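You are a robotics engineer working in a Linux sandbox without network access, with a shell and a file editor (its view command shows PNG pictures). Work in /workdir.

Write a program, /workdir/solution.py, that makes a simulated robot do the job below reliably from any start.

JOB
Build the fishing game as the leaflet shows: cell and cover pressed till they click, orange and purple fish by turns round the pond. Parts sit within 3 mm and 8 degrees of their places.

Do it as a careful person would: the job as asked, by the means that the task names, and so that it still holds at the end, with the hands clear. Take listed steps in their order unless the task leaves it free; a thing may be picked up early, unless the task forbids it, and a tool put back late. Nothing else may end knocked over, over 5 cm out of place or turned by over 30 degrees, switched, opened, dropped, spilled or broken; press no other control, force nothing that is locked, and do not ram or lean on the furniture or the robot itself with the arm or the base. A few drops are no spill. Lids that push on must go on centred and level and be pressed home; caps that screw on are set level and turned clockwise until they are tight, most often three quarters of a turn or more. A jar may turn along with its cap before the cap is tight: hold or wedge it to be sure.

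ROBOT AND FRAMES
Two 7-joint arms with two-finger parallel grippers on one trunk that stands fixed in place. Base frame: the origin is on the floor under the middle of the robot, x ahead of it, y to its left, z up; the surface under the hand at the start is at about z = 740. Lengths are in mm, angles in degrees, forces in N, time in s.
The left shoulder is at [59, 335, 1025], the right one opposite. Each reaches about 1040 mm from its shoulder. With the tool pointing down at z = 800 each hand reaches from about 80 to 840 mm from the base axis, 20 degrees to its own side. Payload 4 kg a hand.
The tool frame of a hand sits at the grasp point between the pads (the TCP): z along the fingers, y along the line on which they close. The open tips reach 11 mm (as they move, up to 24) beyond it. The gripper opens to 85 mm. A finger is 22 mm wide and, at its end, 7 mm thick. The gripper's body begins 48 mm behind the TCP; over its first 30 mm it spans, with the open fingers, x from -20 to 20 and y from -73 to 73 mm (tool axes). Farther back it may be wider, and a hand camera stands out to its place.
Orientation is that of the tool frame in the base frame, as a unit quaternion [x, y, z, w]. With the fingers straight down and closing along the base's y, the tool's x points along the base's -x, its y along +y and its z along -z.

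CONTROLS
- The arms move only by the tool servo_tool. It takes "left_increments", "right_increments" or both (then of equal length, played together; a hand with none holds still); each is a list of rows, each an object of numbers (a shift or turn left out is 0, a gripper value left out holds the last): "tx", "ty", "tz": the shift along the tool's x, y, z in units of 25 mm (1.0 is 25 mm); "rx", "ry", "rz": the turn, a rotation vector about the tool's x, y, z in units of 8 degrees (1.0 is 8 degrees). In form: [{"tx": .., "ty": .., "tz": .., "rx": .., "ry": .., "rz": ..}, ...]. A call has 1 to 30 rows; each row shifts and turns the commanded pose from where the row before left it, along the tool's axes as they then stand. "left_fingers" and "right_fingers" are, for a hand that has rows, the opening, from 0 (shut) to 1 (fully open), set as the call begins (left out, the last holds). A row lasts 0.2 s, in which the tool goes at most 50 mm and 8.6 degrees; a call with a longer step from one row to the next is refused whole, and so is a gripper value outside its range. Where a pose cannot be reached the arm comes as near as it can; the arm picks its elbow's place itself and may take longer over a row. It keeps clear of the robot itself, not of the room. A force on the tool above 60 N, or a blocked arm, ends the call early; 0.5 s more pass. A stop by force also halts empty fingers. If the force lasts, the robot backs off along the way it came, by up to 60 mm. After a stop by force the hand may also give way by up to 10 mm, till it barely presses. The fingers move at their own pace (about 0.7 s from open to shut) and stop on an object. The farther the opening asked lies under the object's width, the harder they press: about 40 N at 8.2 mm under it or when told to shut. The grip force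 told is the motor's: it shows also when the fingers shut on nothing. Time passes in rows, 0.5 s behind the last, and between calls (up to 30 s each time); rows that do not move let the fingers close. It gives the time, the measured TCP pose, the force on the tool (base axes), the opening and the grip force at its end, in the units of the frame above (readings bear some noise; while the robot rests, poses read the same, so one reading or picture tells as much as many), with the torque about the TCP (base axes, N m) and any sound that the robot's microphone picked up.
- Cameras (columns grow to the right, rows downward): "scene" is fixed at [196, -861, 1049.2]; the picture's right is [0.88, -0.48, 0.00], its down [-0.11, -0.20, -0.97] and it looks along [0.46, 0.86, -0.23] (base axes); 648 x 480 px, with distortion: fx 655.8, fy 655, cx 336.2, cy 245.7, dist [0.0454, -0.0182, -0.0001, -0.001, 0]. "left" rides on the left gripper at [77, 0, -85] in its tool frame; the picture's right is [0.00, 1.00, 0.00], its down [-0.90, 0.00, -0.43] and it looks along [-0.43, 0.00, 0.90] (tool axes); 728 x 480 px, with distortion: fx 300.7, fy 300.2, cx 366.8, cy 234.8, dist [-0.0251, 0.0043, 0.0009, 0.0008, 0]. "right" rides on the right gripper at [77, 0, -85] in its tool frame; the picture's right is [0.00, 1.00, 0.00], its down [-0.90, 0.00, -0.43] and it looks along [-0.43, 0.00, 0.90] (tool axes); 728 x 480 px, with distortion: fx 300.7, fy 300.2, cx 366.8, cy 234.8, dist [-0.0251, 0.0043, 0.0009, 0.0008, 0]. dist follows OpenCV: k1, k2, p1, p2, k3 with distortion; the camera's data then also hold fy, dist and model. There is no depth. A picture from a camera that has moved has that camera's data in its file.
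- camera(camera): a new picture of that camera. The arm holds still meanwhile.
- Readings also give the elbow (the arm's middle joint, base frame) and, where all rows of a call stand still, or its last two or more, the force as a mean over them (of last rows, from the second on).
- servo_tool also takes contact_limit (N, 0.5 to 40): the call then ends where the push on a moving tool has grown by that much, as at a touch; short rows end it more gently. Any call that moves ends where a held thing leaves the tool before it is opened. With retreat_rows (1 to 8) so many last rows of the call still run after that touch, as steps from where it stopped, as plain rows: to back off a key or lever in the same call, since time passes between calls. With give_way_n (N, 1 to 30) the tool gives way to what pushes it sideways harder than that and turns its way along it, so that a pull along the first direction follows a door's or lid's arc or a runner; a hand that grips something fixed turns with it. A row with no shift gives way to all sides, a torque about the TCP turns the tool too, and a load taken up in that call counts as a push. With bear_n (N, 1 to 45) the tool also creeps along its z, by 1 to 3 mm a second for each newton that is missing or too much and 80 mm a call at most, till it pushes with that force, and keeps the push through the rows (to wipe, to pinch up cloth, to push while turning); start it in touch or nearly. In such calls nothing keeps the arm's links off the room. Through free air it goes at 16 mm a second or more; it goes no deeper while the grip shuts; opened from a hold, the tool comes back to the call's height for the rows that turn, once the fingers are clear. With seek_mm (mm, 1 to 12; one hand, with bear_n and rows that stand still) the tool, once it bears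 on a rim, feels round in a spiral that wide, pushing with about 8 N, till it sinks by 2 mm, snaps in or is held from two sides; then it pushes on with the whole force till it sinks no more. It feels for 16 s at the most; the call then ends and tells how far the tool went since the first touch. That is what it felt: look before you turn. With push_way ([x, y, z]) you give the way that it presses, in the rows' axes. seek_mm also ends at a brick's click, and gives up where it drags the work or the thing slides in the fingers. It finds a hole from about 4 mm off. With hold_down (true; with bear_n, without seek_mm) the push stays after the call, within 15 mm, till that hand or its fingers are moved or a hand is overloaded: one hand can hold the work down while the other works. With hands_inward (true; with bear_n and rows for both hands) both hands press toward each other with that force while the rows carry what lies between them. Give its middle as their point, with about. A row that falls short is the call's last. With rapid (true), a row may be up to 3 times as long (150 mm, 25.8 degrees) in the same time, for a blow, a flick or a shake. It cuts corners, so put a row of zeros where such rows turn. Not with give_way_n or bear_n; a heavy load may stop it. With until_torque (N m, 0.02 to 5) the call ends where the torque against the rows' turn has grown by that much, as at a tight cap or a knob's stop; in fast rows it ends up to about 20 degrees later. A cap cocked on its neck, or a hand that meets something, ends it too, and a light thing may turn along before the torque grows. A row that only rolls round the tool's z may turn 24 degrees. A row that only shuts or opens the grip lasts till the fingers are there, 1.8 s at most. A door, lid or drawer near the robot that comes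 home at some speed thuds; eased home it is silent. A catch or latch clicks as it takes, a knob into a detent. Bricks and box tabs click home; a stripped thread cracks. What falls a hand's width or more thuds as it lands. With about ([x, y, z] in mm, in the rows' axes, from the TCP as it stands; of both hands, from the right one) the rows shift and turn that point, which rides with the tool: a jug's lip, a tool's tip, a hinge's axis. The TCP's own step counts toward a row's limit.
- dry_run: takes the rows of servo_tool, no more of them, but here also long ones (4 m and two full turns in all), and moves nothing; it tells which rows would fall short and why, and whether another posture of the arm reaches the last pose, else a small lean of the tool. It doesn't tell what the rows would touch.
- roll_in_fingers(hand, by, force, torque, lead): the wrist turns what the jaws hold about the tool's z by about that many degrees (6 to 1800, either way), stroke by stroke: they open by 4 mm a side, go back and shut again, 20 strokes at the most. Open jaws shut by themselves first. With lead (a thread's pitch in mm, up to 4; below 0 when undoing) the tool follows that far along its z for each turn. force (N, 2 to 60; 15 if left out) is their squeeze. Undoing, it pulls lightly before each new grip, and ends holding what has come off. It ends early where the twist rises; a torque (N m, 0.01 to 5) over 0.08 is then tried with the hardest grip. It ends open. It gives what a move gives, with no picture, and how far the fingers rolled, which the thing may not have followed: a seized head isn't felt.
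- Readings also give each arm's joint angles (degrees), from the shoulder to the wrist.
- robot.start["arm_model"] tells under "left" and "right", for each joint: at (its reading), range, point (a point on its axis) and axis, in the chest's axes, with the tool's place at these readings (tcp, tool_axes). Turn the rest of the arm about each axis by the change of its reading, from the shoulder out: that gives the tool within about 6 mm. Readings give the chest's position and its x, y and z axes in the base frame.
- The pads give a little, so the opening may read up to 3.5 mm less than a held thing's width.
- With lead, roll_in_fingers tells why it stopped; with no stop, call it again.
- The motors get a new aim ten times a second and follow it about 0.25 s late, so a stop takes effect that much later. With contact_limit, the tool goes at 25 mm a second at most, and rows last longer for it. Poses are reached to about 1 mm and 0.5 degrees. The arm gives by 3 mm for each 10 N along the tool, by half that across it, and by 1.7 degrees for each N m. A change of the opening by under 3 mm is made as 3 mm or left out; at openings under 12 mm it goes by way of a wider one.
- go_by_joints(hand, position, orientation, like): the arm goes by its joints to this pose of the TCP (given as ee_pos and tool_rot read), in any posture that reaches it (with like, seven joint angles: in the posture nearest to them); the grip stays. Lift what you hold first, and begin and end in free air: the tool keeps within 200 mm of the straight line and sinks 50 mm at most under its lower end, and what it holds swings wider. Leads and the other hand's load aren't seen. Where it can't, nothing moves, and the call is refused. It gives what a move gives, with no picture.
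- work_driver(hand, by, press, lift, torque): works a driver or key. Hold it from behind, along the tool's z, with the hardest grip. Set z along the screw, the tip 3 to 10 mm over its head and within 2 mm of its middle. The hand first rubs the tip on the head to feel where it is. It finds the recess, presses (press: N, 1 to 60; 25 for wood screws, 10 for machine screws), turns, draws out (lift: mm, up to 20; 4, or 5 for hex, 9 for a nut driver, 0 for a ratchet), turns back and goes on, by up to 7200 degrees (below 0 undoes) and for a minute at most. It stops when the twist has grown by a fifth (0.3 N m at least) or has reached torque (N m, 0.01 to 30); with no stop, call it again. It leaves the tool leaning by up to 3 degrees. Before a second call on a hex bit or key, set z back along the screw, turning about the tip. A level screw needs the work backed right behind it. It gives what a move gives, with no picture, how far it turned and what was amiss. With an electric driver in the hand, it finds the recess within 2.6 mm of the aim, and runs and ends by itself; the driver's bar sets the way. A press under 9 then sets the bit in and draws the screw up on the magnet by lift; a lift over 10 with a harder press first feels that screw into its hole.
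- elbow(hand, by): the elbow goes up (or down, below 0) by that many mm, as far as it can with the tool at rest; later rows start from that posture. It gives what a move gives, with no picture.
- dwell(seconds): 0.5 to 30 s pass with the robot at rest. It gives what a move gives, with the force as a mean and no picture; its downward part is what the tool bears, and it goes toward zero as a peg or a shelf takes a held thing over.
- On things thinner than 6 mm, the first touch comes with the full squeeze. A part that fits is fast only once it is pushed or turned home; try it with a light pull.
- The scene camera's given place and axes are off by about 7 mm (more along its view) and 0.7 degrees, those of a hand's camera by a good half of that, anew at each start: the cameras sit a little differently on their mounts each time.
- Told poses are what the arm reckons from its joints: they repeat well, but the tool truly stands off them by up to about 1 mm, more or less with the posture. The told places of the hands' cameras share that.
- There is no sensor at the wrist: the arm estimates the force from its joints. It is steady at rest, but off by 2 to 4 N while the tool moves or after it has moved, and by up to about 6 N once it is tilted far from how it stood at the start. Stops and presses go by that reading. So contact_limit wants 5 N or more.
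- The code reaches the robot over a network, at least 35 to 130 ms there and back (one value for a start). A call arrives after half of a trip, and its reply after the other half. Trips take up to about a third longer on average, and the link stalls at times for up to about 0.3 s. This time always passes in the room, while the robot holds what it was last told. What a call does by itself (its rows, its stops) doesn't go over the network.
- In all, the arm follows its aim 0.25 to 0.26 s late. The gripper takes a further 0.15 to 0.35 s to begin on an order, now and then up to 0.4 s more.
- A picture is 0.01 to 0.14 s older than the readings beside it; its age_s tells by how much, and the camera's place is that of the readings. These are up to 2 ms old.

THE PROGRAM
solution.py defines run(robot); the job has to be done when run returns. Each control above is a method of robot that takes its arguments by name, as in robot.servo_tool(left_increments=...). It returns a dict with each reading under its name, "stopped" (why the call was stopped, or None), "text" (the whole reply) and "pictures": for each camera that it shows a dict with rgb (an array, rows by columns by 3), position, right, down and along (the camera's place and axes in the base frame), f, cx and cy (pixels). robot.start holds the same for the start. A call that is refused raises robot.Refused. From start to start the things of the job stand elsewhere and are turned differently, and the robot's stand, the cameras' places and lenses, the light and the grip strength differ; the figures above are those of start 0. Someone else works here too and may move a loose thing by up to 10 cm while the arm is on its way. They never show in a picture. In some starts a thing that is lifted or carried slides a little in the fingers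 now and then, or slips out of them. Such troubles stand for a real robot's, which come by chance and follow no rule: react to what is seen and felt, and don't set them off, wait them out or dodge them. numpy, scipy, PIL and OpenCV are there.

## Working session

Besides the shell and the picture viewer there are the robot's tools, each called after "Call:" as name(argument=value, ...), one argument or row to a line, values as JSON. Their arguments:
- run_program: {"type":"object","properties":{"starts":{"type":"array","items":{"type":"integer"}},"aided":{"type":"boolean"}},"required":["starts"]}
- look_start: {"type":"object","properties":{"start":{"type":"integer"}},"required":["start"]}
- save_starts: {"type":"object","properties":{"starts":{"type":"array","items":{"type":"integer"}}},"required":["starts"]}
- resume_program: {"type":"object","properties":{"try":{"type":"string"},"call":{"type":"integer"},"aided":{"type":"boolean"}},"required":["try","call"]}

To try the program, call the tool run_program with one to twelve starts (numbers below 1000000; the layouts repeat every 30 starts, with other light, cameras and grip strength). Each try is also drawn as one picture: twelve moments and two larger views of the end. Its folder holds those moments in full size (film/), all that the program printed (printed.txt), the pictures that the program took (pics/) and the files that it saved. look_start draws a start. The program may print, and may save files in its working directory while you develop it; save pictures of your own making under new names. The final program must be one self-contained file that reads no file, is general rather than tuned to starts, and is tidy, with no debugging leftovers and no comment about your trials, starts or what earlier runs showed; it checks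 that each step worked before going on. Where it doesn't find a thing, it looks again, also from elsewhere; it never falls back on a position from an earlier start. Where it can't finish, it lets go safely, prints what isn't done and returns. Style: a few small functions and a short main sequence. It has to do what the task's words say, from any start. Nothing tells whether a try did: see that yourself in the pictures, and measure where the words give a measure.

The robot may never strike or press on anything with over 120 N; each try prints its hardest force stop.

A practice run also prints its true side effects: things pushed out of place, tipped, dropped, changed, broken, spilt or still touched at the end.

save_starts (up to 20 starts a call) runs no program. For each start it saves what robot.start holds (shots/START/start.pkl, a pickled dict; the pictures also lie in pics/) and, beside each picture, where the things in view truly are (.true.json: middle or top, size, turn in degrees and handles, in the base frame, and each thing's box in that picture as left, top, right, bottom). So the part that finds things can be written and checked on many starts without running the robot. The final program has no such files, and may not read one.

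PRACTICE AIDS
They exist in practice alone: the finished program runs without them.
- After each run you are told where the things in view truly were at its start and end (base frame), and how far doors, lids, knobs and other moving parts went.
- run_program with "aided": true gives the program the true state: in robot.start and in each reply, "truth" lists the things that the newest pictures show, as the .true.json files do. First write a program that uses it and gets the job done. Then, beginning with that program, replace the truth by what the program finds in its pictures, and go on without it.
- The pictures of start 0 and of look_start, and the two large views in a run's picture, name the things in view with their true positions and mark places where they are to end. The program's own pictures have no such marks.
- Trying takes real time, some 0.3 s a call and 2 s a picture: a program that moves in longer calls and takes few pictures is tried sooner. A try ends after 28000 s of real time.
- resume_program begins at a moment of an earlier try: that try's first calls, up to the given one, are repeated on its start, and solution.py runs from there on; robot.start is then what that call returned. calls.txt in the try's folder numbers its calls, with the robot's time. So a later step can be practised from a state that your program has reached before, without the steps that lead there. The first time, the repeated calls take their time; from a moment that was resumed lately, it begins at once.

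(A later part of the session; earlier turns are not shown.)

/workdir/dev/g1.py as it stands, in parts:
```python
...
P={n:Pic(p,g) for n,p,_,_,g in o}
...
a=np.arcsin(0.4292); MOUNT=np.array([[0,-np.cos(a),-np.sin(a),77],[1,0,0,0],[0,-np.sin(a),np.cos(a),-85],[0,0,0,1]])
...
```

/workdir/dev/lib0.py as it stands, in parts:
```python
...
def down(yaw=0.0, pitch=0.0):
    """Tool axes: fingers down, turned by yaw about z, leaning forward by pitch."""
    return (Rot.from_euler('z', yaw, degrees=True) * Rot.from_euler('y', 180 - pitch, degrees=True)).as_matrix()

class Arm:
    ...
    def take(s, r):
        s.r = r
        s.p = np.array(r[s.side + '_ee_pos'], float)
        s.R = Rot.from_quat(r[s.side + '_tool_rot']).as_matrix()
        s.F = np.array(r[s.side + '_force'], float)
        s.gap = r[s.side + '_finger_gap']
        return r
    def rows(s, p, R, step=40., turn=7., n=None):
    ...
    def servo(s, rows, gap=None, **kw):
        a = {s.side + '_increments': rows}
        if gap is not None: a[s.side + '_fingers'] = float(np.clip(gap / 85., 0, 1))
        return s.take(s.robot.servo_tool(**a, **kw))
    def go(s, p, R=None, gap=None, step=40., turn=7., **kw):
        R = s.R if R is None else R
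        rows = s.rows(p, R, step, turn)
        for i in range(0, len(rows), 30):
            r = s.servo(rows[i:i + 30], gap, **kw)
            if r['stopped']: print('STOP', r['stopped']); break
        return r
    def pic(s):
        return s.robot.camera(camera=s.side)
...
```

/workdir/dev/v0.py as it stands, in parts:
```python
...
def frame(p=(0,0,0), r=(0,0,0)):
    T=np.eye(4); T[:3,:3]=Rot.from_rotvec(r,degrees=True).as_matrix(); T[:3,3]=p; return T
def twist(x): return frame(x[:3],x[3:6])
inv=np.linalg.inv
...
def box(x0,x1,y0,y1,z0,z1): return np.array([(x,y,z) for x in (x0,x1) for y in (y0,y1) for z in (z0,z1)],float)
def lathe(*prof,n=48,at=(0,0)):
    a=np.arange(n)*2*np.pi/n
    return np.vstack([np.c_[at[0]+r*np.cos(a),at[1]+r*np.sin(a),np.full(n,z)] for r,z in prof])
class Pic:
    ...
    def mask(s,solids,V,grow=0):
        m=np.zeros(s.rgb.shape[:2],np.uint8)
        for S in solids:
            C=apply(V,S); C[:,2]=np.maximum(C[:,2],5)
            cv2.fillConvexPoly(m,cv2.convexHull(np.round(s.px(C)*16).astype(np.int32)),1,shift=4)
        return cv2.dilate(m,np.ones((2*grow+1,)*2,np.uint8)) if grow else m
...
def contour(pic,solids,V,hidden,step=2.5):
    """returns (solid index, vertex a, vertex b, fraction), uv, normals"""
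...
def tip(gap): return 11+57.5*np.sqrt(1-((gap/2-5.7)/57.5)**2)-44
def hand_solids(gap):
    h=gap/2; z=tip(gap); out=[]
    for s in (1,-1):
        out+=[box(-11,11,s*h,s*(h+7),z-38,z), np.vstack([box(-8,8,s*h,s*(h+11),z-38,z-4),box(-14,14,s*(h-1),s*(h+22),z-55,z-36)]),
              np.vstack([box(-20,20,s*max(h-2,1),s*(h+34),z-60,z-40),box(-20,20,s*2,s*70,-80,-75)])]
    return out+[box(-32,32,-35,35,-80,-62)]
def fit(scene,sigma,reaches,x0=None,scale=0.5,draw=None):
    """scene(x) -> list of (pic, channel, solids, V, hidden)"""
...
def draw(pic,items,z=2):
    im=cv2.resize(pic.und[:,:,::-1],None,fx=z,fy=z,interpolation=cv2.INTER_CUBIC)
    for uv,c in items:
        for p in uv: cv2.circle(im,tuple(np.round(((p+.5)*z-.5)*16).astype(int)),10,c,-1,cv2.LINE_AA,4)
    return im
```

View /workdir/v/a.png

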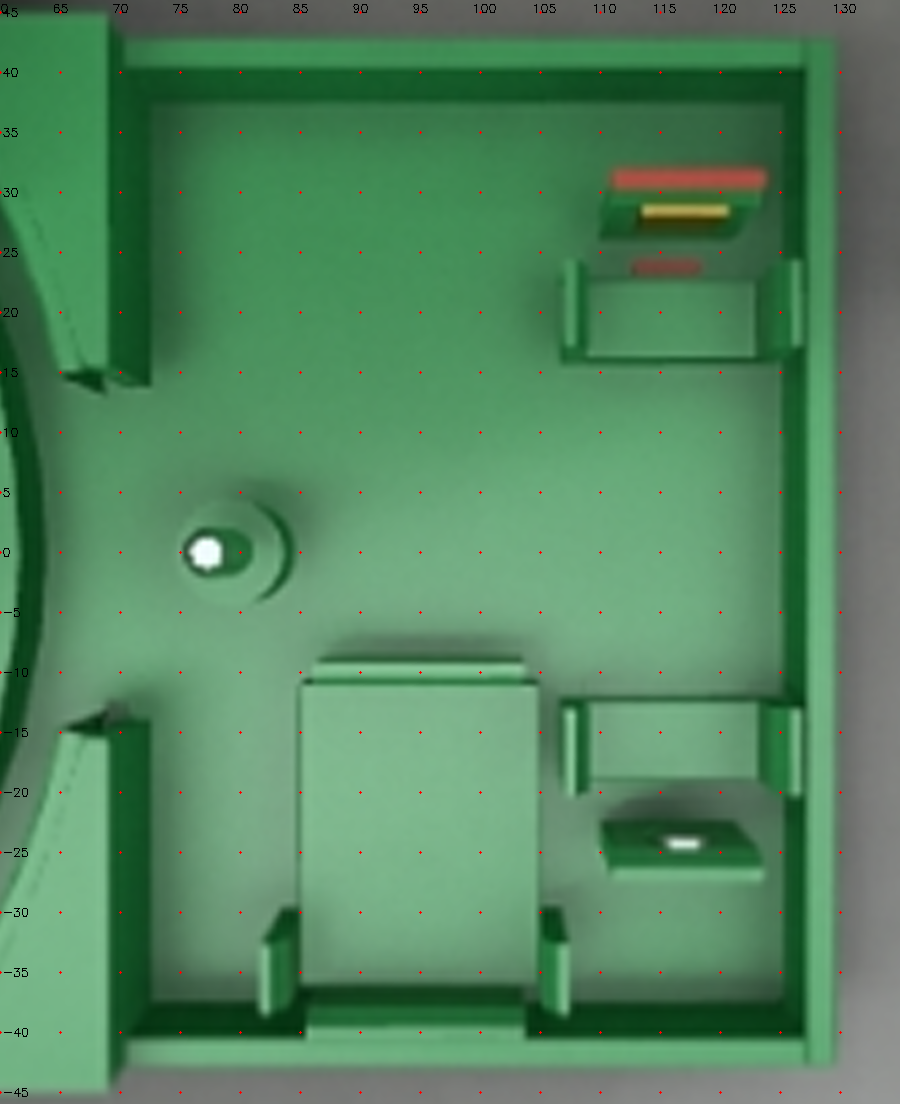

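```bash
cd /workdir/dev; cat > g4.py <<'EOF'
from g1 import *
import sys
x=pickle.load(open('g1.pkl','rb')); D=twist(x[:6])
def alongx(S,z): return np.c_[S[:,2],S[:,0],S[:,1]+z]
def can(x0,x1,r=10,h=7.5):
    S=alongx(lathe((r,x0),(r,x1)),7.5); S[:,2]=np.clip(S[:,2],7.5-h,7.5+h); return S
def motor(g): return [('any',[can(g[1],g[2],g[5],g[6])]),('dark',[can(g[0],g[1],g[5],g[6])]),('light',[alongx(lathe((g[7],g[3]),(g[7],g[4]),n=16),7.5)]),('any',[box(g[1],g[2],-g[8],g[8],7.5+g[6],7.5+g[6])])]
def gear(g): return [('light',[lathe((g[0],g[1]))]),('dark',[lathe((g[2],g[3]))]),('any',[lathe((g[4],g[3]))])]
def cell(g): return [('red',[alongx(lathe((g[0],g[1]),(g[0],g[2])),7)]),('any',[alongx(lathe((g[0],g[2]),(g[0],g[3])),7)])]
def cover(g): return [('yellow',[box(-g[0],g[0],-g[1],g[1],g[2],g[3])]),('dark',[box(g[4],g[5],-g[6],g[6],g[3],g[3])]),('lin',[box(-g[0],g[0],-g[1],g[1],g[3],g[3])])]
def disc(g): return [('blue',[lathe((g[0],0),(g[0],g[1]),n=96)]),('notB',[lathe((g[2],g[1]),at=(g[3]*np.cos(a),g[3]*np.sin(a))) for a in np.arange(6)*np.pi/3]),('any',[lathe((g[4],g[1]),(g[4],g[5]-2),(g[4]-1.5,g[5]))])]
def fish(g): return [('purple',[lathe((g[0],12),(g[1],15),(g[2],18),(g[3],22),(g[4],26),(g[5],g[6]))])]
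J={'motor':(motor,[-12.5,-8,12.5,19.5,34,10,7.5,3,6.6],frame([584,-285,740],[0,0,-11])@frame([-10.7,0,0])),
 'gear':(gear,[11.5,5,2,14,4.5],frame([447,-228,740])),
 'cell':(cell,[7,-25,14,24],frame([453,-295,740],[0,0,-32])),
 'cover':(cover,[29.5,43,3,18,7,20,12],frame([647,-358,740],[0,0,-87])),
 'disc':(disc,[65.7,5,8.5,44,10,28],frame([627,94,740],[0,0,-93])),
 'fish':(fish,[11,11.7,11.8,11.5,10.7,9.5,31],frame([730,-36,744]))}
ims=[]
for k,(f,g0,T0) in J.items():
    ns=[n for n in P if n.startswith(k) and n not in('disc_30_-20','cover_0_-25')]
    def sc(x):
        T=T0@twist(np.r_[x[:3],0,0,x[3]]); F=f(np.array(g0)+x[4:4+len(g0)]); out=[]
        for i,n in enumerate(ns):
            p=P[n]; e=x[4+len(g0):][3*i:3*i+3]; C=frame(e)@p.T@D
            out+=[(p,ch,S,inv(C)@T,lambda p=p:p.mask(hand_solids(p.gap),inv(MOUNT@D),5)) for ch,S in F]
        return out
    x0=np.zeros(4+len(g0)+3*len(ns)); x0[:3]=T0[:3,:3].T@[-.4,-2,1.2]
    y,r,M,sd=fit(sc,[3,3,3,2]+[.001]*len(g0)+[.001]*3*len(ns),[8,6,4,3],x0=x0)
    y,r,M,sd=fit(sc,[3,3,3,2]+[1]*len(g0)+[.25]*3*len(ns),[4,3,3,2,2],x0=y)
    print(k,T0[:3,:3]@y[:3],y[3],'\n  g',np.array(g0)+y[4:4+len(g0)],'\n  sd',sd[:4+len(g0)],[round(float(np.median(abs(a))),2) for a in r if len(a)][:9])
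    S=sc(y); nf=len(S)//len(ns); row=[]
    for i in (0,1 if k in('disc','fish') else 2):
        p=P[ns[i]]; im=draw(p,[(contour(p,s,V,h())[1],(0,255,0)) for _,ch,s,V,h in S[nf*i:nf*i+nf]],3 if k not in('disc','cover') else 1.5)
        c=np.array(im.shape[:2])//2; row.append(im[c[0]-190:c[0]+170,c[1]-200:c[1]+200])
    ims.append(np.hstack(row))
cv2.imwrite('../v/a.png',np.vstack([np.hstack(ims[i:i+2]) for i in (0,2,4)]))
# finger pads
ns=[n for n in P if n.startswith('fing')]
def sc(x):
    out=[]
    for n in ns:
        p=P[n]; h=p.gap/2+x[0]; z=tip(p.gap)+x[1]; 
        for s in (1,-1):
            V=inv(MOUNT@D)@frame([x[5],x[6],0])
            hid=lambda p=p,h=h,z=z,s=s,V=V:p.mask([box(-8,8,s*(h+7),s*(h+20),z-38,z-4),box(-20,20,-90,90,z-70,z-30)],V,1)
            out+=[(p,'ldark',[box(-11-x[2],11+x[2],s*h,s*(h+7+x[3]),z-38+x[4],z)],V,hid),(p,'lin',[box(11+x[2],11+x[2],s*h,s*(h+7+x[3]),z-38+x[4],z)],V,lambda p=p:np.zeros((480,728),np.uint8))]
    return out
y,r,M,sd=fit(sc,[1,2,1,1,2,1,1],[5,4,3,2,2]); print('pads',y,sd,[round(float(np.median(abs(a))),2) for a in r if len(a)])
S=sc(y); row=[]
for i in (0,3):
    p=P[ns[i]]; im=draw(p,[(contour(p,s,V,h())[1],(0,255,0) if ch=='lin' else (0,0,255)) for _,ch,s,V,h in S[4*i:4*i+4]],4); row.append(im[1040:1620,600:1100] if i==0 else im[1040:1620,1200:1800])
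cv2.imwrite('../v/b.png',np.hstack(row))
EOF
python3 g4.py | tail -n +5
```

```text
motor [-0.57 -1.72  0.74] 0.2926821595037259 
  g [-12.34  -8.34  12.14  19.65  34.36   9.68   7.45   2.95   6.55] 
  sd [0.46 0.12 0.18 0.09 0.45 0.45 0.45 0.46 0.45 0.04 0.06 0.04 0.04] [0.52, 0.45, 0.09, 0.15, 0.2, 0.6, 0.39, 0.06, 0.23]
gear [-0.57 -1.78  0.5 ] -0.14205499454963483 
  g [12.57  5.06  2.15 13.99  5.02] 
  sd [0.12 0.12 0.71 1.82 0.05 0.69 0.06 0.69 0.05] [0.44, 0.11, 0.11, 0.45, 0.36, 0.06, 0.57, 0.08, 0.06]
cell [-0.63 -1.3   0.74] 0.19120057421044018 
  g [  6.87 -24.53  13.17  24.37] 
  sd [0.58 0.12 0.19 0.1  0.02 0.57 0.57 0.57] [0.08, 0.61, 0.06, 0.53, 0.09, 0.48, 0.09, 1.07, 0.05]
cover [-1.05 -1.61  1.86] 0.11907676213204296 
  g [29.33 42.72  2.67 18.54  8.12 19.92 11.86] 
  sd [0.12 0.12 0.71 0.04 0.04 0.06 0.69 0.69 0.06 0.07 0.07] [0.5, 0.16, 0.16, 0.18, 1.38, 0.14, 0.08, 0.63, 0.2]
disc [-1.08 -1.3   1.57] -0.3786608777841924 
  g [66.21  5.18  8.95 43.84 10.84 27.09] 
  sd [0.15 0.22 0.3  0.05 0.13 0.14 0.03 0.09 0.07 0.24] [0.12, 0.09, 0.35, 0.15, 0.1, 0.08, 0.13, 0.08, 0.09]
fish [-0.33 -1.4   0.25] 0.05809327233431819 
  g [11.61 11.7  11.63 11.7  11.12  9.83 30.74] 
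  sd [0.42 0.18 0.48 1.93 0.19 1.   0.19 0.14 0.17 0.19 0.34] [0.18, 0.18, 0.13]
pads [-0.57 -3.75  0.13  0.11  4.02  0.13 -0.07] [0.04 0.14 0.71 0.05 0.08 0.71 0.02] [0.15, 0.14, 0.32, 0.32, 0.43, 0.22, 0.31, 0.17, 0.42, 0.19, 0.21, 0.42, 0.08, 0.16, 0.22, 0.08, 0.25, 0.22, 0.31, 0.28, 0.39, 0.2, 0.75, 0.77]
```

View /workdir/v/a.png

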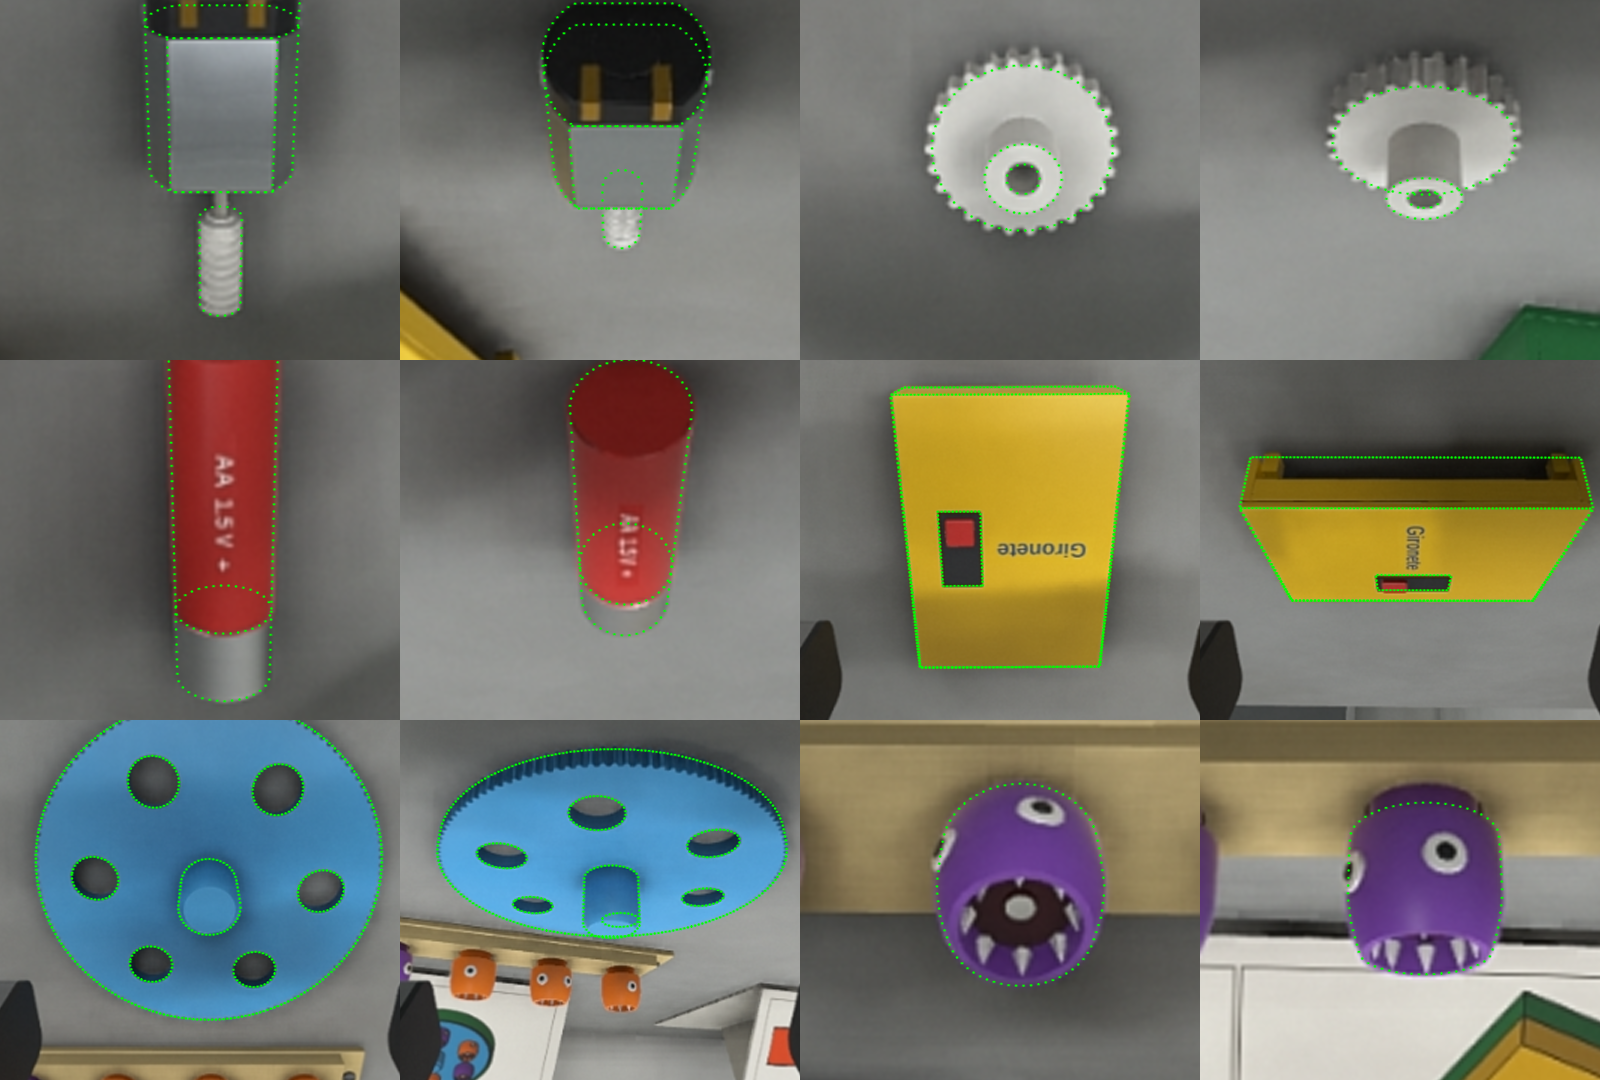

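View /workdir/v/b.png

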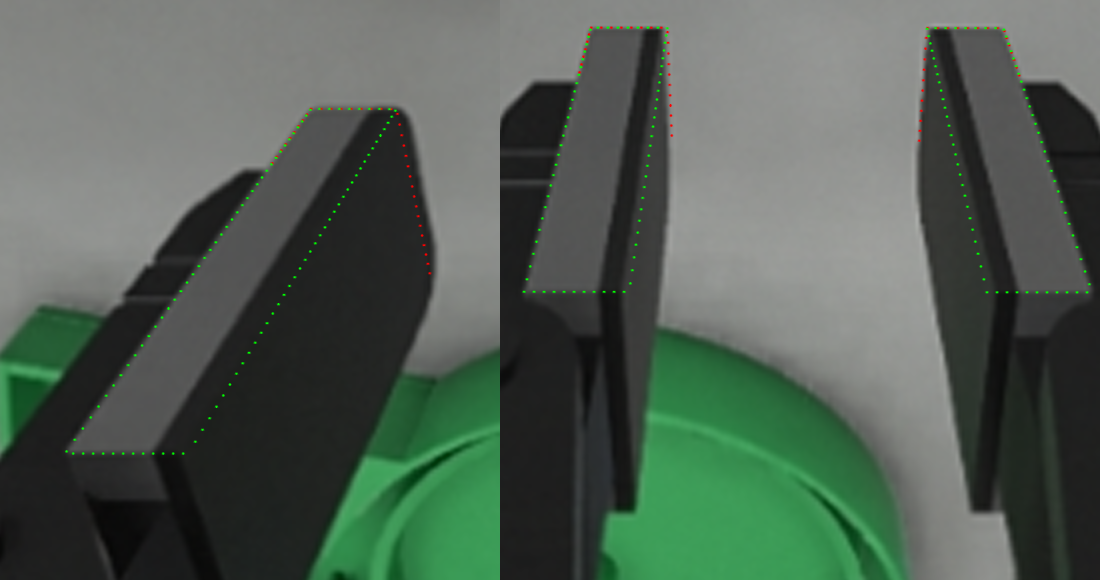

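```bash
cd /workdir/dev; cat > g5.py <<'EOF'
from g1 import *
x=pickle.load(open('g1.pkl','rb')); D=twist(x[:6])
ns=[n for n in P if n.startswith('fing')]
Z=np.zeros((480,728),np.uint8)
for group in [ns[:5]]+[[n] for n in ns]:
  def sc(x):
    out=[]
    for n in group:
        p=P[n]; h=p.gap/2; z=tip(p.gap)+x[1]
        for s in (1,-1):
            V=inv(MOUNT@D)@frame([x[5],x[6],0])
            hid=lambda p=p,h=h,z=z,s=s,V=V:p.mask([box(-8,8,s*(h+7),s*(h+20),z-38,z-4),box(11,11,s*(h+3),s*(h+12),z-45,z-1),box(0,20,s*(h-2),s*(h+12),z-70,z-30)],V,1)
            out+=[(p,'ldark',[box(-11-x[2],11,s*(h+x[7]),s*(h+7+x[3]),z-37.5,z)],V,hid),(p,'lin',[box(11,11,s*(h+1.5+x[0]),s*(h+7+x[3]),z-34+x[4],z)],V,lambda:Z)]
    return out
  if len(group)>1:
    y,r,M,sd=fit(sc,[1,5,1,1,2,3,1,1],[4,3,2,2,2],x0=[0,-3.7,0,0,0,0,0,0]); y0=y
  else:
    g=sc; y,r,M,sd=fit(lambda d:g(y0+d),[1e-4,5,1e-4,1e-4,1e-4,3,1,1e-4],[3,2,2,2])
  print(group,y,sd,[round(float(np.median(abs(a))),2) for a in r if len(a)][:4])
EOF
python3 g5.py | tail -n +5; cd ..; cat dev/lib0.py > solution.py; cat >> solution.py <<'EOF'

def run(robot):
    R = Arm(robot, 'right'); L = Arm(robot, 'left')
    out = []
    def show(tag): print(tag, R.p, np.round(Rot.from_matrix(down().T @ R.R).as_rotvec(degrees=True), 1), R.r['right_joint angles'], R.F, R.gap, R.r['time'], R.r['stopped'])
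    def touch(xy, gap):
        R.go([*xy, 790], down(), gap); R.servo([{}] * 3); show('above')
        R.go([*xy, 748], down(), step=2, contact_limit=6); show('touch')
        R.servo([{}] * 3); show('rest'); p = R.pic()['pictures']['right']
        T = np.c_[p['right'], p['down'], p['along']]
        print('   by camera', p['position'] - R.R @ [77, 0, -85]); out.append((p, R.p, R.R, R.gap))
        for i in range(3): R.servo([{'tz': -0.6 / 25}, {}, {}]); show('  back')
        R.go([*xy, 820], down())
    touch([450, -80], 25)
    touch([450, -80], 85)
    touch([560, -430], 25)
    R.go([600, -300, 1050], down())
    like = [-24, 45, -50, 75, -135, -75, -30]
    try:
        R.take(robot.go_by_joints(hand='right', position=[600, -300, 1050], orientation=[0, 1, 0, 0], like=like)); show('flip'); print(R.r['text'][:300])
    except robot.Refused as e: print('refused', e)
    print(robot.dry_run(right_increments=R.rows([680, -430, 770], down(45), n=1))['text'])
    pickle.dump(out, open('explore.pkl', 'wb'))
EOF
```

```text
['fing85', 'fing60', 'fing40', 'fing25', 'fing12'] [ 0.01 -3.73 -0.68 -0.45  0.03  0.27 -0.09 -0.29] [0.03 0.12 0.13 0.04 0.09 0.06 0.01 0.05] [0.16, 0.15, 0.16, 0.14]
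['fing85'] [ 0.   -0.1   0.    0.   -0.    0.06 -0.01 -0.  ] [0.   0.08 0.   0.   0.   0.03 0.02 0.  ] [0.17, 0.07, 0.11, 0.1]
['fing60'] [-0.    0.05 -0.    0.    0.   -0.09 -0.    0.  ] [0.   0.1  0.   0.   0.   0.05 0.03 0.  ] [0.11, 0.1, 0.21, 0.11]
['fing40'] [-0.    0.34 -0.    0.   -0.   -0.19  0.02  0.  ] [0.   0.13 0.   0.   0.   0.07 0.03 0.  ] [0.12, 0.09, 0.4, 0.09]
['fing25'] [ 0.   -0.17 -0.   -0.    0.    0.11  0.02  0.  ] [0.   0.15 0.   0.   0.   0.11 0.03 0.  ] [0.4, 0.07, 0.16, 0.06]
['fing12'] [ 0.   -0.19 -0.   -0.    0.    0.21  0.02  0.  ] [0.   0.22 0.   0.   0.   0.17 0.03 0.  ] [0.28, 0.08, 0.62, 0.09]
['fing0'] [ 0.    0.25  0.   -0.   -0.   -0.33 -0.6   0.  ] [0.   0.45 0.   0.   0.   0.37 0.07 0.  ] [1.17, 0.35, 0.12, 0.11]
```

Call:
run_program(
  starts=[24],
)

```text
start 24: the program ran to its end; ended at 57 s after 30 calls; force stops 0; side effects: none; picture: runs/006_start24/film.png
truly, at the start (base frame, mm): game tub middle [573.0, -121.0, 755.0], turned -105.0 degrees; game motor middle [584.0, -285.0, 748.0], turned -11.0 degrees; drive gear middle [447.0, -228.0, 747.0], turned -54.0 degrees; pond disc middle [627.0, 94.0, 754.0], turned -93.0 degrees; orange fish middle [730.0, 140.0, 759.0], turned -140.0 degrees; purple fish middle [730.0, 8.0, 759.0], turned -115.0 degrees; orange fish middle [730.0, 96.0, 759.0], turned -90.0 degrees; purple fish middle [730.0, -36.0, 759.0], turned -65.0 degrees; orange fish middle [730.0, 52.0, 759.0], turned -40.0 degrees; purple fish middle [730.0, -80.0, 759.0], turned -15.0 degrees; red cell middle [453.0, -295.0, 747.0], turned -122.0 degrees; motor cover middle [647.0, -358.0, 750.0], turned -87.0 degrees; black lever middle [575.0, 289.0, 763.0], turned -90.0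 degrees; white plunger middle [575.0, 340.0, 757.0], turned 90.0 degrees; labelled cover middle [675.0, 315.0, 754.0], turned -90.0 degrees; open housing middle [615.0, 480.0, 754.0], turned -90.0 degrees
truly, at the end (base frame, mm): game tub middle [573.0, -121.0, 755.0], turned -105.0 degrees; game motor middle [584.0, -285.0, 748.0], turned -11.0 degrees; drive gear middle [447.0, -228.0, 747.0], turned -54.0 degrees; pond disc middle [627.0, 94.0, 754.0], turned -93.0 degrees; orange fish middle [730.0, 140.0, 759.0], turned -140.0 degrees; purple fish middle [730.0, 8.0, 759.0], turned -115.0 degrees; orange fish middle [730.0, 96.0, 759.0], turned -90.0 degrees; purple fish middle [730.0, -36.0, 759.0], turned -65.0 degrees; orange fish middle [730.0, 52.0, 759.0], turned -40.0 degrees; purple fish middle [730.0, -80.0, 759.0], turned -15.0 degrees; red cell middle [453.0, -295.0, 747.0], turned -122.0 degrees; motor cover middle [647.0, -358.0, 750.0], turned -87.0 degrees; black lever middle [575.0, 289.0, 763.0], turned -90.0 degrees; white plunger middle [575.0, 340.0, 757.0], turned 90.0 degrees; labelled cover middle [675.0, 315.0, 754.0], turned -90.0 degrees; fishing game leaflet middle [893.0, -85.0, 873.0], turned -95.0 degrees
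 row 21 (right hand): the force on the tool changed by as much as was asked; the commanded pose now lies on the row's line, as far along as the tool got
touch [450.4 -79.9 750.7] [0.1 0.2 0.1] [6.4, 53.7, -42.4, 101.7, 49.6, 45.5, 105.5] [ 1.7 -0.1  1.3] 85.1 20.3 stopped in row 21 (right hand): the force on the tool changed by as much as was asked; the commanded pose now lies on the row's line, as far along as the tool got
rest [450.5 -79.8 750.7] [0.1 0.2 0.1] [6.4, 53.7, -42.4, 101.7, 49.6, 45.5, 105.5] [ 1.7 -0.1  1.1] 85.1 21.4 None
   by camera [449.85906205 -80.92396606 750.89300584]
  back [450.5 -79.8 750.7] [0.1 0.2 0.1] [6.4, 53.7, -42.4, 101.7, 49.6, 45.5, 105.5] [1.7 0.1 1. ] 85.1 22.6 None
  back [450.7 -79.8 751.6] [0.1 0.2 0.1] [6.4, 53.6, -42.5, 101.6, 49.5, 45.7, 105.6] [ 1.1  0.1 -0.9] 85.1 23.8 None
  back [450.6 -79.8 751.6] [0.1 0.2 0.1] [6.4, 53.6, -42.5, 101.6, 49.5, 45.7, 105.6] [ 1.3  0.  -0.6] 85.1 24.9 None
above [ 558.  -430.8  790.2] [ 0.  -0.3  0.2] [-38.6, 54.6, -48.2, 91.7, 47.4, 55.6, 154.1] [ 1.   0.1 -1.4] 25.3 29.7 None
STOP stopped in row 16 (right hand): the force on the tool changed by as much as was asked; the commanded pose now lies on the row's line, as far along as the tool got
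touch [ 559.8 -430.4  763.5] [0.  0.2 0.2] [-37.4, 57.2, -46.3, 91.6, 49.1, 53.6, 153.1] [0.6 0.8 1.4] 25.3 33.5 stopped in row 16 (right hand): the force on the tool changed by as much as was asked; the commanded pose now lies on the row's line, as far along as the tool got
rest [ 559.9 -430.5  763.5] [0.  0.2 0.2] [-37.4, 57.2, -46.3, 91.6, 49.1, 53.6, 153.1] [1.  1.  1.2] 25.3 34.6 None
   by camera [ 559.05877073 -431.30731754  763.79268246]
  back [ 559.9 -430.5  763.6] [0.  0.2 0.2] [-37.4, 57.2, -46.3, 91.6, 49.1, 53.6, 153.1] [0.9 0.9 1.1] 25.3 35.8 None
  back [ 560.  -430.5  764.7] [0.  0.2 0.2] [-37.4, 57.1, -46.4, 91.6, 49.0, 53.7, 153.2] [1.2 0.6 0.2] 25.3 37.0 None
  back [ 559.8 -430.5  765.7] [0.  0.2 0.2] [-37.5, 57.0, -46.4, 91.5, 48.9, 53.8, 153.2] [ 1.8  0.7 -0.5] 25.3 38.1 None
flip [ 600.  -300.1 1050.2] [-0.1 -0.1 -0.1] [-20.6, 41.7, -54.7, 59.8, -147.1, -92.4, -24.3] [ 1.1  0.2 -0.3] 25.3 56.7 None
time: 56.7
left_ee_pos: [524.4, 142.6, 994.1]
left_tool_rot: [0.0, 1.0, 0.0, 0.0]
left_force: [-2.2, 1.3, 0.1]
left_wrist_torque: [-0.26, -0.3, 0.14]
left_finger_gap: 85.1
left_finger_force: 0.1
left_joint angles: [1.7, 32.6, -34.7, 77.6, 18.5, 75.3, 143.3]
left_elbow: [283.9, 330.2, 1381.1]
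right_e
every row is in reach
```

```bash
cd /workdir/dev; cat > p1_geometry.py <<'EOF'
"""Builds the fishing game with the right arm, guided by the camera on its hand.

Every part has a small model of its outline. The model is fitted to the edges in
a picture to find the part on the table, in the fingers and in its seat.
Poses are 4 x 4 matrices; lengths are in mm and angles in degrees.
"""
from dataclasses import dataclass, field, replace
from functools import cached_property

import cv2
import numpy as np
from numpy.linalg import inv, norm
from scipy.ndimage import map_coordinates
from scipy.spatial import ConvexHull
from scipy.spatial.transform import Rotation

TABLE = 740.0


# ---------------------------------------------------------------- geometry

def shift(x=0.0, y=0.0, z=0.0):
    pose = np.eye(4)
    pose[:3, 3] = x, y, z
    return pose


def turn(x=0.0, y=0.0, z=0.0):
    pose = np.eye(4)
    pose[:3, :3] = Rotation.from_rotvec([x, y, z], degrees=True).as_matrix()
    return pose


def twist(step):
    return shift(*step[:3]) @ turn(*step[3:6])


def rotation_of(pose):
    return Rotation.from_matrix(pose[:3, :3]).as_rotvec(degrees=True)


def apply(pose, points):
    return np.asarray(points, float) @ pose[:3, :3].T + pose[:3, 3]


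def yaw_of(pose):
    """Heading of a pose, taken from its y axis, which stays level when a tool leans."""
    return np.degrees(np.arctan2(-pose[0, 1], pose[1, 1]))


def wrap(angle, period=360.0):
    return (angle + period / 2) % period - period / 2


def pointing_down(yaw=0.0, lean=0.0):
    return turn(z=yaw) @ turn(y=180 - lean)


class Solid:
    """The convex hull of some points."""

    def __init__(self, *points):
        self.points = np.vstack(points)

    @cached_property
    def planes(self):
        return np.unique(ConvexHull(self.points).equations.round(4), axis=0)

    def blocks(self, eye, points, margin, reach=1.0):
        """Which sight lines from the eye to the points (or reach times as far) meet it."""
        normals, offsets = self.planes[:, :3], self.planes[:, 3] - margin
        rate = (points - eye) @ normals.T + 1e-9
        at = -(normals @ eye + offsets) / rate
        enter = np.where(rate < 0, at, 0).max(axis=1, initial=0)
        return enter < np.where(rate > 0, at, reach).min(axis=1, initial=reach)


def box(xs, ys, zs):
    return np.array([(x, y, z) for x in xs for y in ys for z in zs], float)


def rings(*profile, at=(0, 0), sides=36):
    """Points of a round body about z, from its (radius, height) pairs."""
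    a = np.linspace(0, 2 * np.pi, sides, endpoint=False)
    return np.vstack([np.c_[at[0] + r * np.cos(a), at[1] + r * np.sin(a), np.full(sides, z)] for r, z in profile])


def rod(radius, x0, x1, height):
    """Points of a round body along x at that height, flat where it would be taller than twice that."""
    z, y, x = rings((radius, x0), (radius, x1)).T
    return np.c_[x, y, height + z.clip(-height, height)]


EOF
cat > p2_parts.py <<'EOF'
# ---------------------------------------------------------------- the parts

@dataclass
class Part:
    name: str
    solids: list            # what it hides from the camera
    outlines: list          # (picture channel, solids whose joint outline stands out in it)
    width: float = 0.0      # between the pads
    grip: np.ndarray = None  # pose of the fingertips on it
    seat: np.ndarray = None  # its pose on what carries it
    entry: float = 0.0      # height over the seat at which it can first touch


def make_tub():
    solids = [Solid(rings((70.3, 0), (70.3, 18.5), sides=96)), Solid(box((60, 130), (-43, 43), (0, 12.4))),
              Solid(box((55, 70.4), (-43, 43), (0, 18.5)))]
    return Part('tub', [], [('green', solids)])


def make_motor():
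    cap, can = Solid(rod(9.7, -12.25, -8.25, 7.5)), Solid(rod(9.7, -8.25, 12.25, 7.5))
    worm, top = Solid(rod(3, 19.7, 34.4, 7.5)), Solid(box((-8.25, 12.25), (-6.55, 6.55), [15]))
    return Part('motor', [cap, can, worm], [('dark', [cap]), ('any', [can]), ('any', [top]), ('light', [worm])],
                width=24.5, grip=shift(z=11.3) @ pointing_down(90), seat=shift(94.7, -24.8, 5.7) @ turn(z=90), entry=10)


def make_gear():
    solids = [Solid(rings((12, 0), (12, 5))), Solid(rings((5, 5), (5, 14)))]
    outlines = [('light', [Solid(rings((12.4, 5.05)))]), ('dark', [Solid(rings((2.15, 14)))]), ('any', [Solid(rings((5, 14)))])]
    return Part('gear', solids, outlines, width=10, grip=shift(0, 2, 9.5) @ pointing_down(90), seat=shift(78.9, 0, 10.5), entry=12)


def make_cell():
    red, bare = Solid(rod(6.9, -24.9, 12.8, 7)), Solid(rod(6.9, 12.8, 24, 7))
    return Part('cell', [red, bare], [('red', [red]), ('any', [bare])],
                width=14, grip=shift(z=5) @ pointing_down(), seat=shift(116.9, 1.9, 6) @ turn(z=90), entry=12)


HOLES = [turn(z=angle) @ shift(44) for angle in range(0, 360, 60)]


def make_disc():
    plate, knob = Solid(rings((66.2, 0), (66.2, 5.2), sides=96)), Solid(rings((10.9, 5), (10.9, 25.5), (9.5, 27.5)))
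    holes = [Solid(rings((8.95, 5.2), at=hole[:2, 3])) for hole in HOLES]
    return Part('disc', [plate, knob], [('blue', [plate]), ('unlit', holes)],
                width=22, grip=shift(z=10) @ pointing_down(90), seat=shift(z=10.5), entry=19)


def make_cover():
    shell, switch = Solid(box((-29.35, 29.35), (-42.75, 42.75), (2.7, 18.5))), Solid(box((8.1, 19.9), (-11.9, 11.9), [18.5]))
    return Part('cover', [shell], [('yellow', [shell]), ('dark', [switch])],
                width=58.7, grip=shift(z=12) @ pointing_down(90), seat=shift(100.5, 0, 9.7), entry=7)


def make_fish(colour):
    body = Solid(rings((11.4, 12), (11.7, 15), (11.75, 19), (11.6, 22), (11.1, 26), (9.8, 30.8)))
    return Part(colour + ' fish', [body], [('red' if colour == 'orange' else colour, [body])],
                width=23.5, grip=shift(z=15) @ pointing_down(), seat=shift(z=-4), entry=10)


TUB, MOTOR, GEAR, CELL, DISC, COVER = make_tub(), make_motor(), make_gear(), make_cell(), make_disc(), make_cover()
ORANGE, PURPLE = make_fish('orange'), make_fish('purple')


def tip_reach(gap):
    """How far the fingertips stand beyond the TCP: they swing on links as they close."""
    return np.sqrt(57.5 ** 2 - (gap / 2 - 5.7) ** 2) - 33.6


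def finger_solids(gap):
    half, tip = gap / 2, tip_reach(gap)
    solids = [Solid(box((-32, 32), (-35, 35), (-80, -62)))]
    for side in (1, -1):
        def block(x, y0, y1, z0, z1):
            return box((-x, x), (side * y0, side * y1), (z0, z1))
        solids += [Solid(block(11, half, half + 7, tip - 40, tip - 2)),
                   Solid(block(8, half, half + 11, tip - 38, tip - 6), block(14, half, half + 22, tip - 55, tip - 36)),
                   Solid(block(20, half, half + 34, tip - 60, tip - 40), block(20, 2, 70, -80, -75))]
    return solids


def pad_faces(gap):
    """The light sides of the two finger pads that face the camera."""
    half, tip = gap / 2, tip_reach(gap)
    faces = [Solid(box([11.27], (side * (half + 1.5), side * (half + 6.55)), (tip - 37.1, tip - 3.13))) for side in (1, -1)]
    return Part('pads', [], [('any', faces)])


EOF
cat > p3_vision.py <<'EOF'
# ---------------------------------------------------------------- seeing

NOMINAL_MOUNT = shift(77, 0, -85) @ turn(y=-25.5) @ turn(z=90)
ON_TABLE = (20, 20, 0.4, 0.05, 0.05, 20)


class Shot:
    """One picture of the hand's camera, without lens distortion, and the tool's pose at that time."""

    def __init__(self, picture, tool, gap, mount):
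        self.tool, self.gap, self.mount = tool, gap, mount
        self.focal = np.array([picture['f'], picture.get('fy', picture['f'])])
        self.centre = np.array([picture['cx'], picture['cy']])
        matrix = np.array([[self.focal[0], 0, self.centre[0]], [0, self.focal[1], self.centre[1]], [0, 0, 1]])
        self.rgb = cv2.undistort(picture['rgb'], matrix, np.array(picture.get('dist', np.zeros(5))))
        r, g, b = cv2.GaussianBlur(self.rgb.astype(np.float32), (0, 0), 0.7).transpose(2, 0, 1)
        total = r + g + b + 30
        self.channels = {'green': 3 * (g - np.maximum(r, b)) / total, 'blue': 2 * (b - (r + g) / 2) / total,
                         'yellow': 2 * (g - b) / total, 'red': 1.5 * (r - g) / total,
                         'purple': 3 * (np.minimum(r, b) - g) / total, 'unlit': -b / 150,
                         'light': np.minimum(r, b) / 120, 'dark': -total / 350, 'any': total / 350}
        self.fingers = finger_solids(gap)

    @property
    def camera(self):
        return self.tool @ self.mount

    def project(self, view, points):
        seen = apply(view, points)
        return seen[:, :2] / seen[:, 2:].clip(1) * self.focal + self.centre

    def read(self, channel, pixels):
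        return map_coordinates(self.channels[channel], [pixels[..., 1], pixels[..., 0]], order=1, mode='nearest')


def trace(shot, solid, view):
    """Points along a solid's outline in the picture, with their outward normals there."""
    pixels = shot.project(view, solid.points)
    first = cv2.convexHull(pixels.astype(np.float32), returnPoints=False).ravel()
    last = np.roll(first, -1)
    run = pixels[last] - pixels[first]
    length = norm(run, axis=1) + 1e-9
    ends = length.cumsum()
    along = np.arange(0.5, ends[-1], np.clip(ends[-1] / 150, 1.5, 5))
    k = np.searchsorted(ends, along)
    back = ((ends[k] - along) / length[k])[:, None]
    return solid.points[first[k]] * back + solid.points[last[k]] * (1 - back), run[k, ::-1] * (1, -1) / length[k, None]


def visible_outline(shot, part, solids, view, blockers):
    """The traced points that neither the part itself nor the blockers (solids, view) hide."""
    eye, found = inv(view)[:3, 3], []
    for solid in solids:
        points, normals = trace(shot, solid, view)
        hidden = (abs(shot.project(view, points) - shot.centre) > shot.centre - 12).any(axis=1)
        for other in part.solids:
            hidden |= other.blocks(eye, points, -0.3)
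        for other in solids:
            if other is not solid and np.ptp(other.points, axis=0).all():
                hidden |= other.blocks(eye, points, -0.1, reach=3)
        for others, their_view in blockers:
            for other in others:
                hidden |= other.blocks(inv(their_view)[:3, 3], apply(inv(their_view) @ view, points), 1.2)
        found.append(np.c_[points, normals][~hidden])
    return np.hsplit(np.vstack(found), [3])


def nearest_edges(shot, channel, pixels, normals, reach):
    """Looks along each normal for the channel's edge; gives its pixel, and whether there is one."""
    steps = np.arange(-reach - 1, reach + 1.1, 0.5)
    profile = shot.read(channel, pixels[:, None] + steps[:, None] * normals[:, None])
    drop, steps = profile[:, :-2] - profile[:, 2:], steps[1:-1]
    drop = abs(drop) if channel == 'any' else drop
    best = (drop * (1 - 0.3 * (steps / reach) ** 2))[:, 1:-1].argmax(axis=1) + 1
    before, peak, after = (drop[np.arange(len(best)), best + i] for i in (-1, 0, 1))
    offset = steps[best] + 0.25 * (before - after) / np.minimum(before - 2 * peak + after, -1e-9)
    return pixels + offset[:, None] * normals, (peak > 0.035) & (peak >= before) & (peak >= after)


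def fit(scene, spread, reaches):
    """Finds the unknowns that lay outlines on edges, given how far each may spread from 0.

    scene(unknowns) lists (shot, part, view, blockers). Gives the unknowns, and for each
    entry of the scene its outlines' counts of points on an edge and points in view.
    """
    spread, x = np.array(spread, float), np.zeros(len(spread))
    for reach in reaches:
        matches = []
        for entry, (shot, part, view, blockers) in enumerate(scene(x)):
            for channel, solids in part.outlines:
                points, normals = visible_outline(shot, part, solids, view, blockers)
                edges, found = nearest_edges(shot, channel, shot.project(view, points), normals, reach)
                matches.append((entry, points[found], edges[found], normals[found], len(found)))

        def misses(x):
            entries = scene(x)
            return [((entries[i][0].project(entries[i][2], points) - edges) * normals).sum(axis=1)
                    for i, points, edges, normals, _ in matches]

        miss = np.concatenate(misses(x))
        slope = np.stack([(np.concatenate(misses(x + 0.01 * e)) - miss) / 0.01 for e in np.eye(len(x))], axis=1)
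        step = np.zeros(len(x))
        for _ in range(6):
            weight = 1 / (1 + ((miss + slope @ step) / max(0.5, reach / 5)) ** 2)
            step = -np.linalg.solve(slope.T * weight @ slope + np.diag(spread ** -2), slope.T * weight @ miss + x / spread ** 2)
        x = x + step
    counts = [[] for _ in scene(x)]
    for (entry, *_, in_view), miss in zip(matches, misses(x)):
        counts[entry].append(((abs(miss) < 1.2).sum(), in_view))
    return x, [np.array(c) for c in counts]


def locate(shot, part, guess, spread=ON_TABLE, others=(), reaches=(12, 8, 5, 3, 2, 2)):
    """Refines a part's pose; also gives the share of its outline that lies on edges.

    others lists the (part, pose) that may hide it.
    """
    to_camera = inv(shot.camera)
    blockers = [(shot.fingers, inv(shot.mount))] + [(other.solids, to_camera @ pose) for other, pose in others]
    x, (counts,) = fit(lambda x: [(shot, part, to_camera @ guess @ twist(x), blockers)], spread, reaches)
    on_edge, in_view = counts.sum(axis=0)
    return guess @ twist(x), on_edge / max(in_view, 40)


EOF
cat > p4_hand.py <<'EOF'
# ---------------------------------------------------------------- moving

class Trouble(Exception):
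    """A step went wrong in a way that looking again may mend."""


class Hand:
    def __init__(self, robot, side):
        self.robot, self.side = robot, side
        self.mount = NOMINAL_MOUNT
        self.note(robot.start)

    def note(self, reply):
        self.reply = reply
        self.pose = shift(*reply[self.side + '_ee_pos'])
        self.pose[:3, :3] = Rotation.from_quat(reply[self.side + '_tool_rot']).as_matrix()
        self.gap = reply[self.side + '_finger_gap']
        return reply['stopped']

    def servo(self, rows, gap=None, **options):
        if gap is not None:
            options[self.side + '_fingers'] = float(np.clip(gap / 85, 0, 1))
        return self.note(self.robot.servo_tool(**{self.side + '_increments': rows}, **options))

    def rows_to(self, goal, pace):
        way = inv(self.pose) @ goal
        spin = rotation_of(way)
        count = int(max(norm(way[:3, 3]) / pace, norm(spin) / 7)) + 1
        steps = [np.r_[turn(*(-spin * i / count))[:3, :3] @ way[:3, 3] / 25, spin / 8] / count for i in range(count)]
        return [dict(zip(('tx', 'ty', 'tz', 'rx', 'ry', 'rz'), step.tolist())) for step in steps]

    def move(self, goal, gap=None, pace=35.0, rest=0, **options):
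        """Goes straight to a pose, pace mm a row; gives why it stopped early, if it did."""
        rows = self.rows_to(goal, pace) + [{}] * rest
        for first in range(0, len(rows), 30):
            stopped = self.servo(rows[first:first + 30], gap, **options)
            if stopped:
                return stopped

    def set_gap(self, gap):
        self.servo([{}] * 5, gap)

    def shoot(self):
        picture = self.robot.camera(camera=self.side)['pictures'][self.side]
        axes = np.c_[picture['right'], picture['down'], picture['along']]
        self.pose[:3, :3] = Rotation.from_matrix(axes @ NOMINAL_MOUNT[:3, :3].T).as_matrix()
        return Shot(picture, self.pose.copy(), self.gap, self.mount)


EOF
cat > t_cal.py <<'EOF'
exec(''.join(open(f).read() for f in ['p1_geometry.py','p2_parts.py','p3_vision.py']))
import pickle,time
np.set_printoptions(precision=2, suppress=True, linewidth=170)
o=pickle.load(open('../runs/005_start24/explore.pkl','rb'))
for mode in ('reading','camera'):
    S={}
    for n,p,tp,tR,g in o:
        if n[:3] not in('box','pon','fin'): continue
        C=shift(*p['position']); C[:3,:3]=Rotation.from_matrix(np.c_[p['right'],p['down'],p['along']]).as_matrix(); T=C@inv(NOMINAL_MOUNT)
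        if mode=='reading': T[:3,3]=tp
        S[n]=Shot(p,T,g,NOMINAL_MOUNT@twist([-2.8,2.2,11.5,0,0,0]))
    M0=S[n if n in S else 'fing0'].mount; T0=shift(573,-121,741)@turn(z=-104.7)@shift(-28)
    def run(tubs,pads):
        def scene(x):
            M=M0@twist(x[:6]); T=T0@twist([*x[6:9],0,0,x[9]])
            return [(S[n],TUB,inv(S[n].tool@M)@T,[(S[n].fingers,inv(M))]) for n in tubs]+[(S[n],PF[n],inv(M),[]) for n in pads]
        PF={n:pad_faces(S[n].gap) for n in pads}
        t=time.time(); x,c=fit(scene,[8,8,8,.4,.4,.4,5,5,5,5],(5,3,2,2)); print(mode,len(tubs),len(pads),x,np.array([a[0,0]/a[0,1] for a in c[:8]]),round(time.time()-t,1)); return x
    allv=[n for n in S if n[0]!='f']
    x=run(allv,[])
    M=M0@twist(x[:6]); T=T0@twist([*x[6:9],0,0,x[9]]); E=[]
    for n in allv:
        S[n].mount=M; p,s=locate(S[n],TUB,T,(20,20,20,.05,.05,20),reaches=(3,2,2)); d=inv(T@shift(100))@p@shift(100); E.append(np.r_[d[:3,3],yaw_of(d)])
    print('   per view sd',np.std(E,0),'max',np.abs(E).max(0))
    run([],['fing85','fing12']); run([],['fing85']); run(['pond_0_0'],['pond_0_0']); v=['pond_0_0','pond_-90_0','pond_0_30']; run(v,v)
EOF
python3 t_cal.py
```

```text
reading 19 0 [ 0.06 -0.24  0.66 -0.18  0.08 -0.07 -0.5   0.94 -0.39 -0.06] [0.77 0.63 0.71 0.68 0.68 0.55 0.77 0.81] 0.2
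   per view sd [0.27 0.22 0.26 0.11] max [0.64 0.62 0.45 0.27]
reading 0 2 [-0.07 -0.02  0.12 -0.03  0.12 -0.13  0.    0.    0.    0.  ] [0.94 0.93] 0.0
reading 0 1 [-0.21 -0.01  0.12 -0.01  0.17 -0.17  0.    0.    0.    0.  ] [0.96] 0.0
reading 1 1 [-0.49 -0.07  0.27 -0.06  0.31 -0.21 -0.56  0.73 -0.37  0.37] [0.78 0.93] 0.0
reading 3 3 [-0.46 -0.13  0.32 -0.1   0.31 -0.18 -0.79  0.87 -0.67  0.31] [0.77 0.63 0.76 0.92 0.97 0.95] 0.0
camera 19 0 [ 0.06 -0.48  0.38 -0.21  0.07 -0.07  0.51  0.47  0.02 -0.03] [0.75 0.84 0.61 0.75 0.55 0.53 0.57 0.84] 0.2
   per view sd [0.22 0.25 0.27 0.11] max [0.57 0.56 0.6  0.25]
camera 0 2 [-0.07 -0.02  0.12 -0.03  0.12 -0.13  0.    0.    0.    0.  ] [0.94 0.93] 0.0
camera 0 1 [-0.21 -0.01  0.12 -0.01  0.17 -0.17  0.    0.    0.    0.  ] [0.96] 0.0
camera 1 1 [-0.01  0.07  0.22  0.05  0.09 -0.12 -0.42  0.59 -2.08  0.13] [0.64 0.9 ] 0.0
camera 3 3 [-0.26 -0.1   0.28 -0.07  0.22 -0.14  0.25  0.53  0.02  0.18] [0.79 0.67 0.81 0.92 0.97 0.95] 0.0
```

```bash
cd /workdir/dev; cat > dbg_draw.py <<'EOF'
def overlay(shot, items, z=2):
    """items: (part, pose, others)"""
    im = cv2.resize(shot.rgb[:, :, ::-1], None, fx=z, fy=z, interpolation=cv2.INTER_CUBIC)
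    tc = inv(shot.camera)
    for part, pose, others in items:
        view = tc @ pose
        bl = [(shot.fingers, inv(shot.mount))] + [(o.solids, tc @ p) for o, p in others]
        for ch, solids in part.outlines:
            pts, n = visible_outline(shot, part, solids, view, bl)
            if not len(pts): continue
            uv = shot.project(view, pts); e, ok = nearest_edges(shot, ch, uv, n, 2)
            ok = ok & (np.abs(((e - uv) * n).sum(1)) < 1.2)
            for p, k in zip(uv, ok):
                cv2.circle(im, tuple(np.round(((p + .5) * z - .5) * 16).astype(int).tolist()), 12, (255, 255, 0) if k else (255, 0, 255), -1, cv2.LINE_AA, 4)
    return im
EOF
cat >> t_cal.py <<'EOF'
exec(open('dbg_draw.py').read())
ims=[]
for n in ('box_0_25','box_-90_-25'):
    p,s=locate(S[n],TUB,T,(20,20,20,.05,.05,20),reaches=(3,2,2)); ims.append(overlay(S[n],[(TUB,p,[])],1.4)[100:600]); print(s)
cv2.imwrite('../v/a.png',np.vstack(ims))
EOF
python3 t_cal.py | tail -2
```

```text
0.8148148148148148
0.8465909090909091
```

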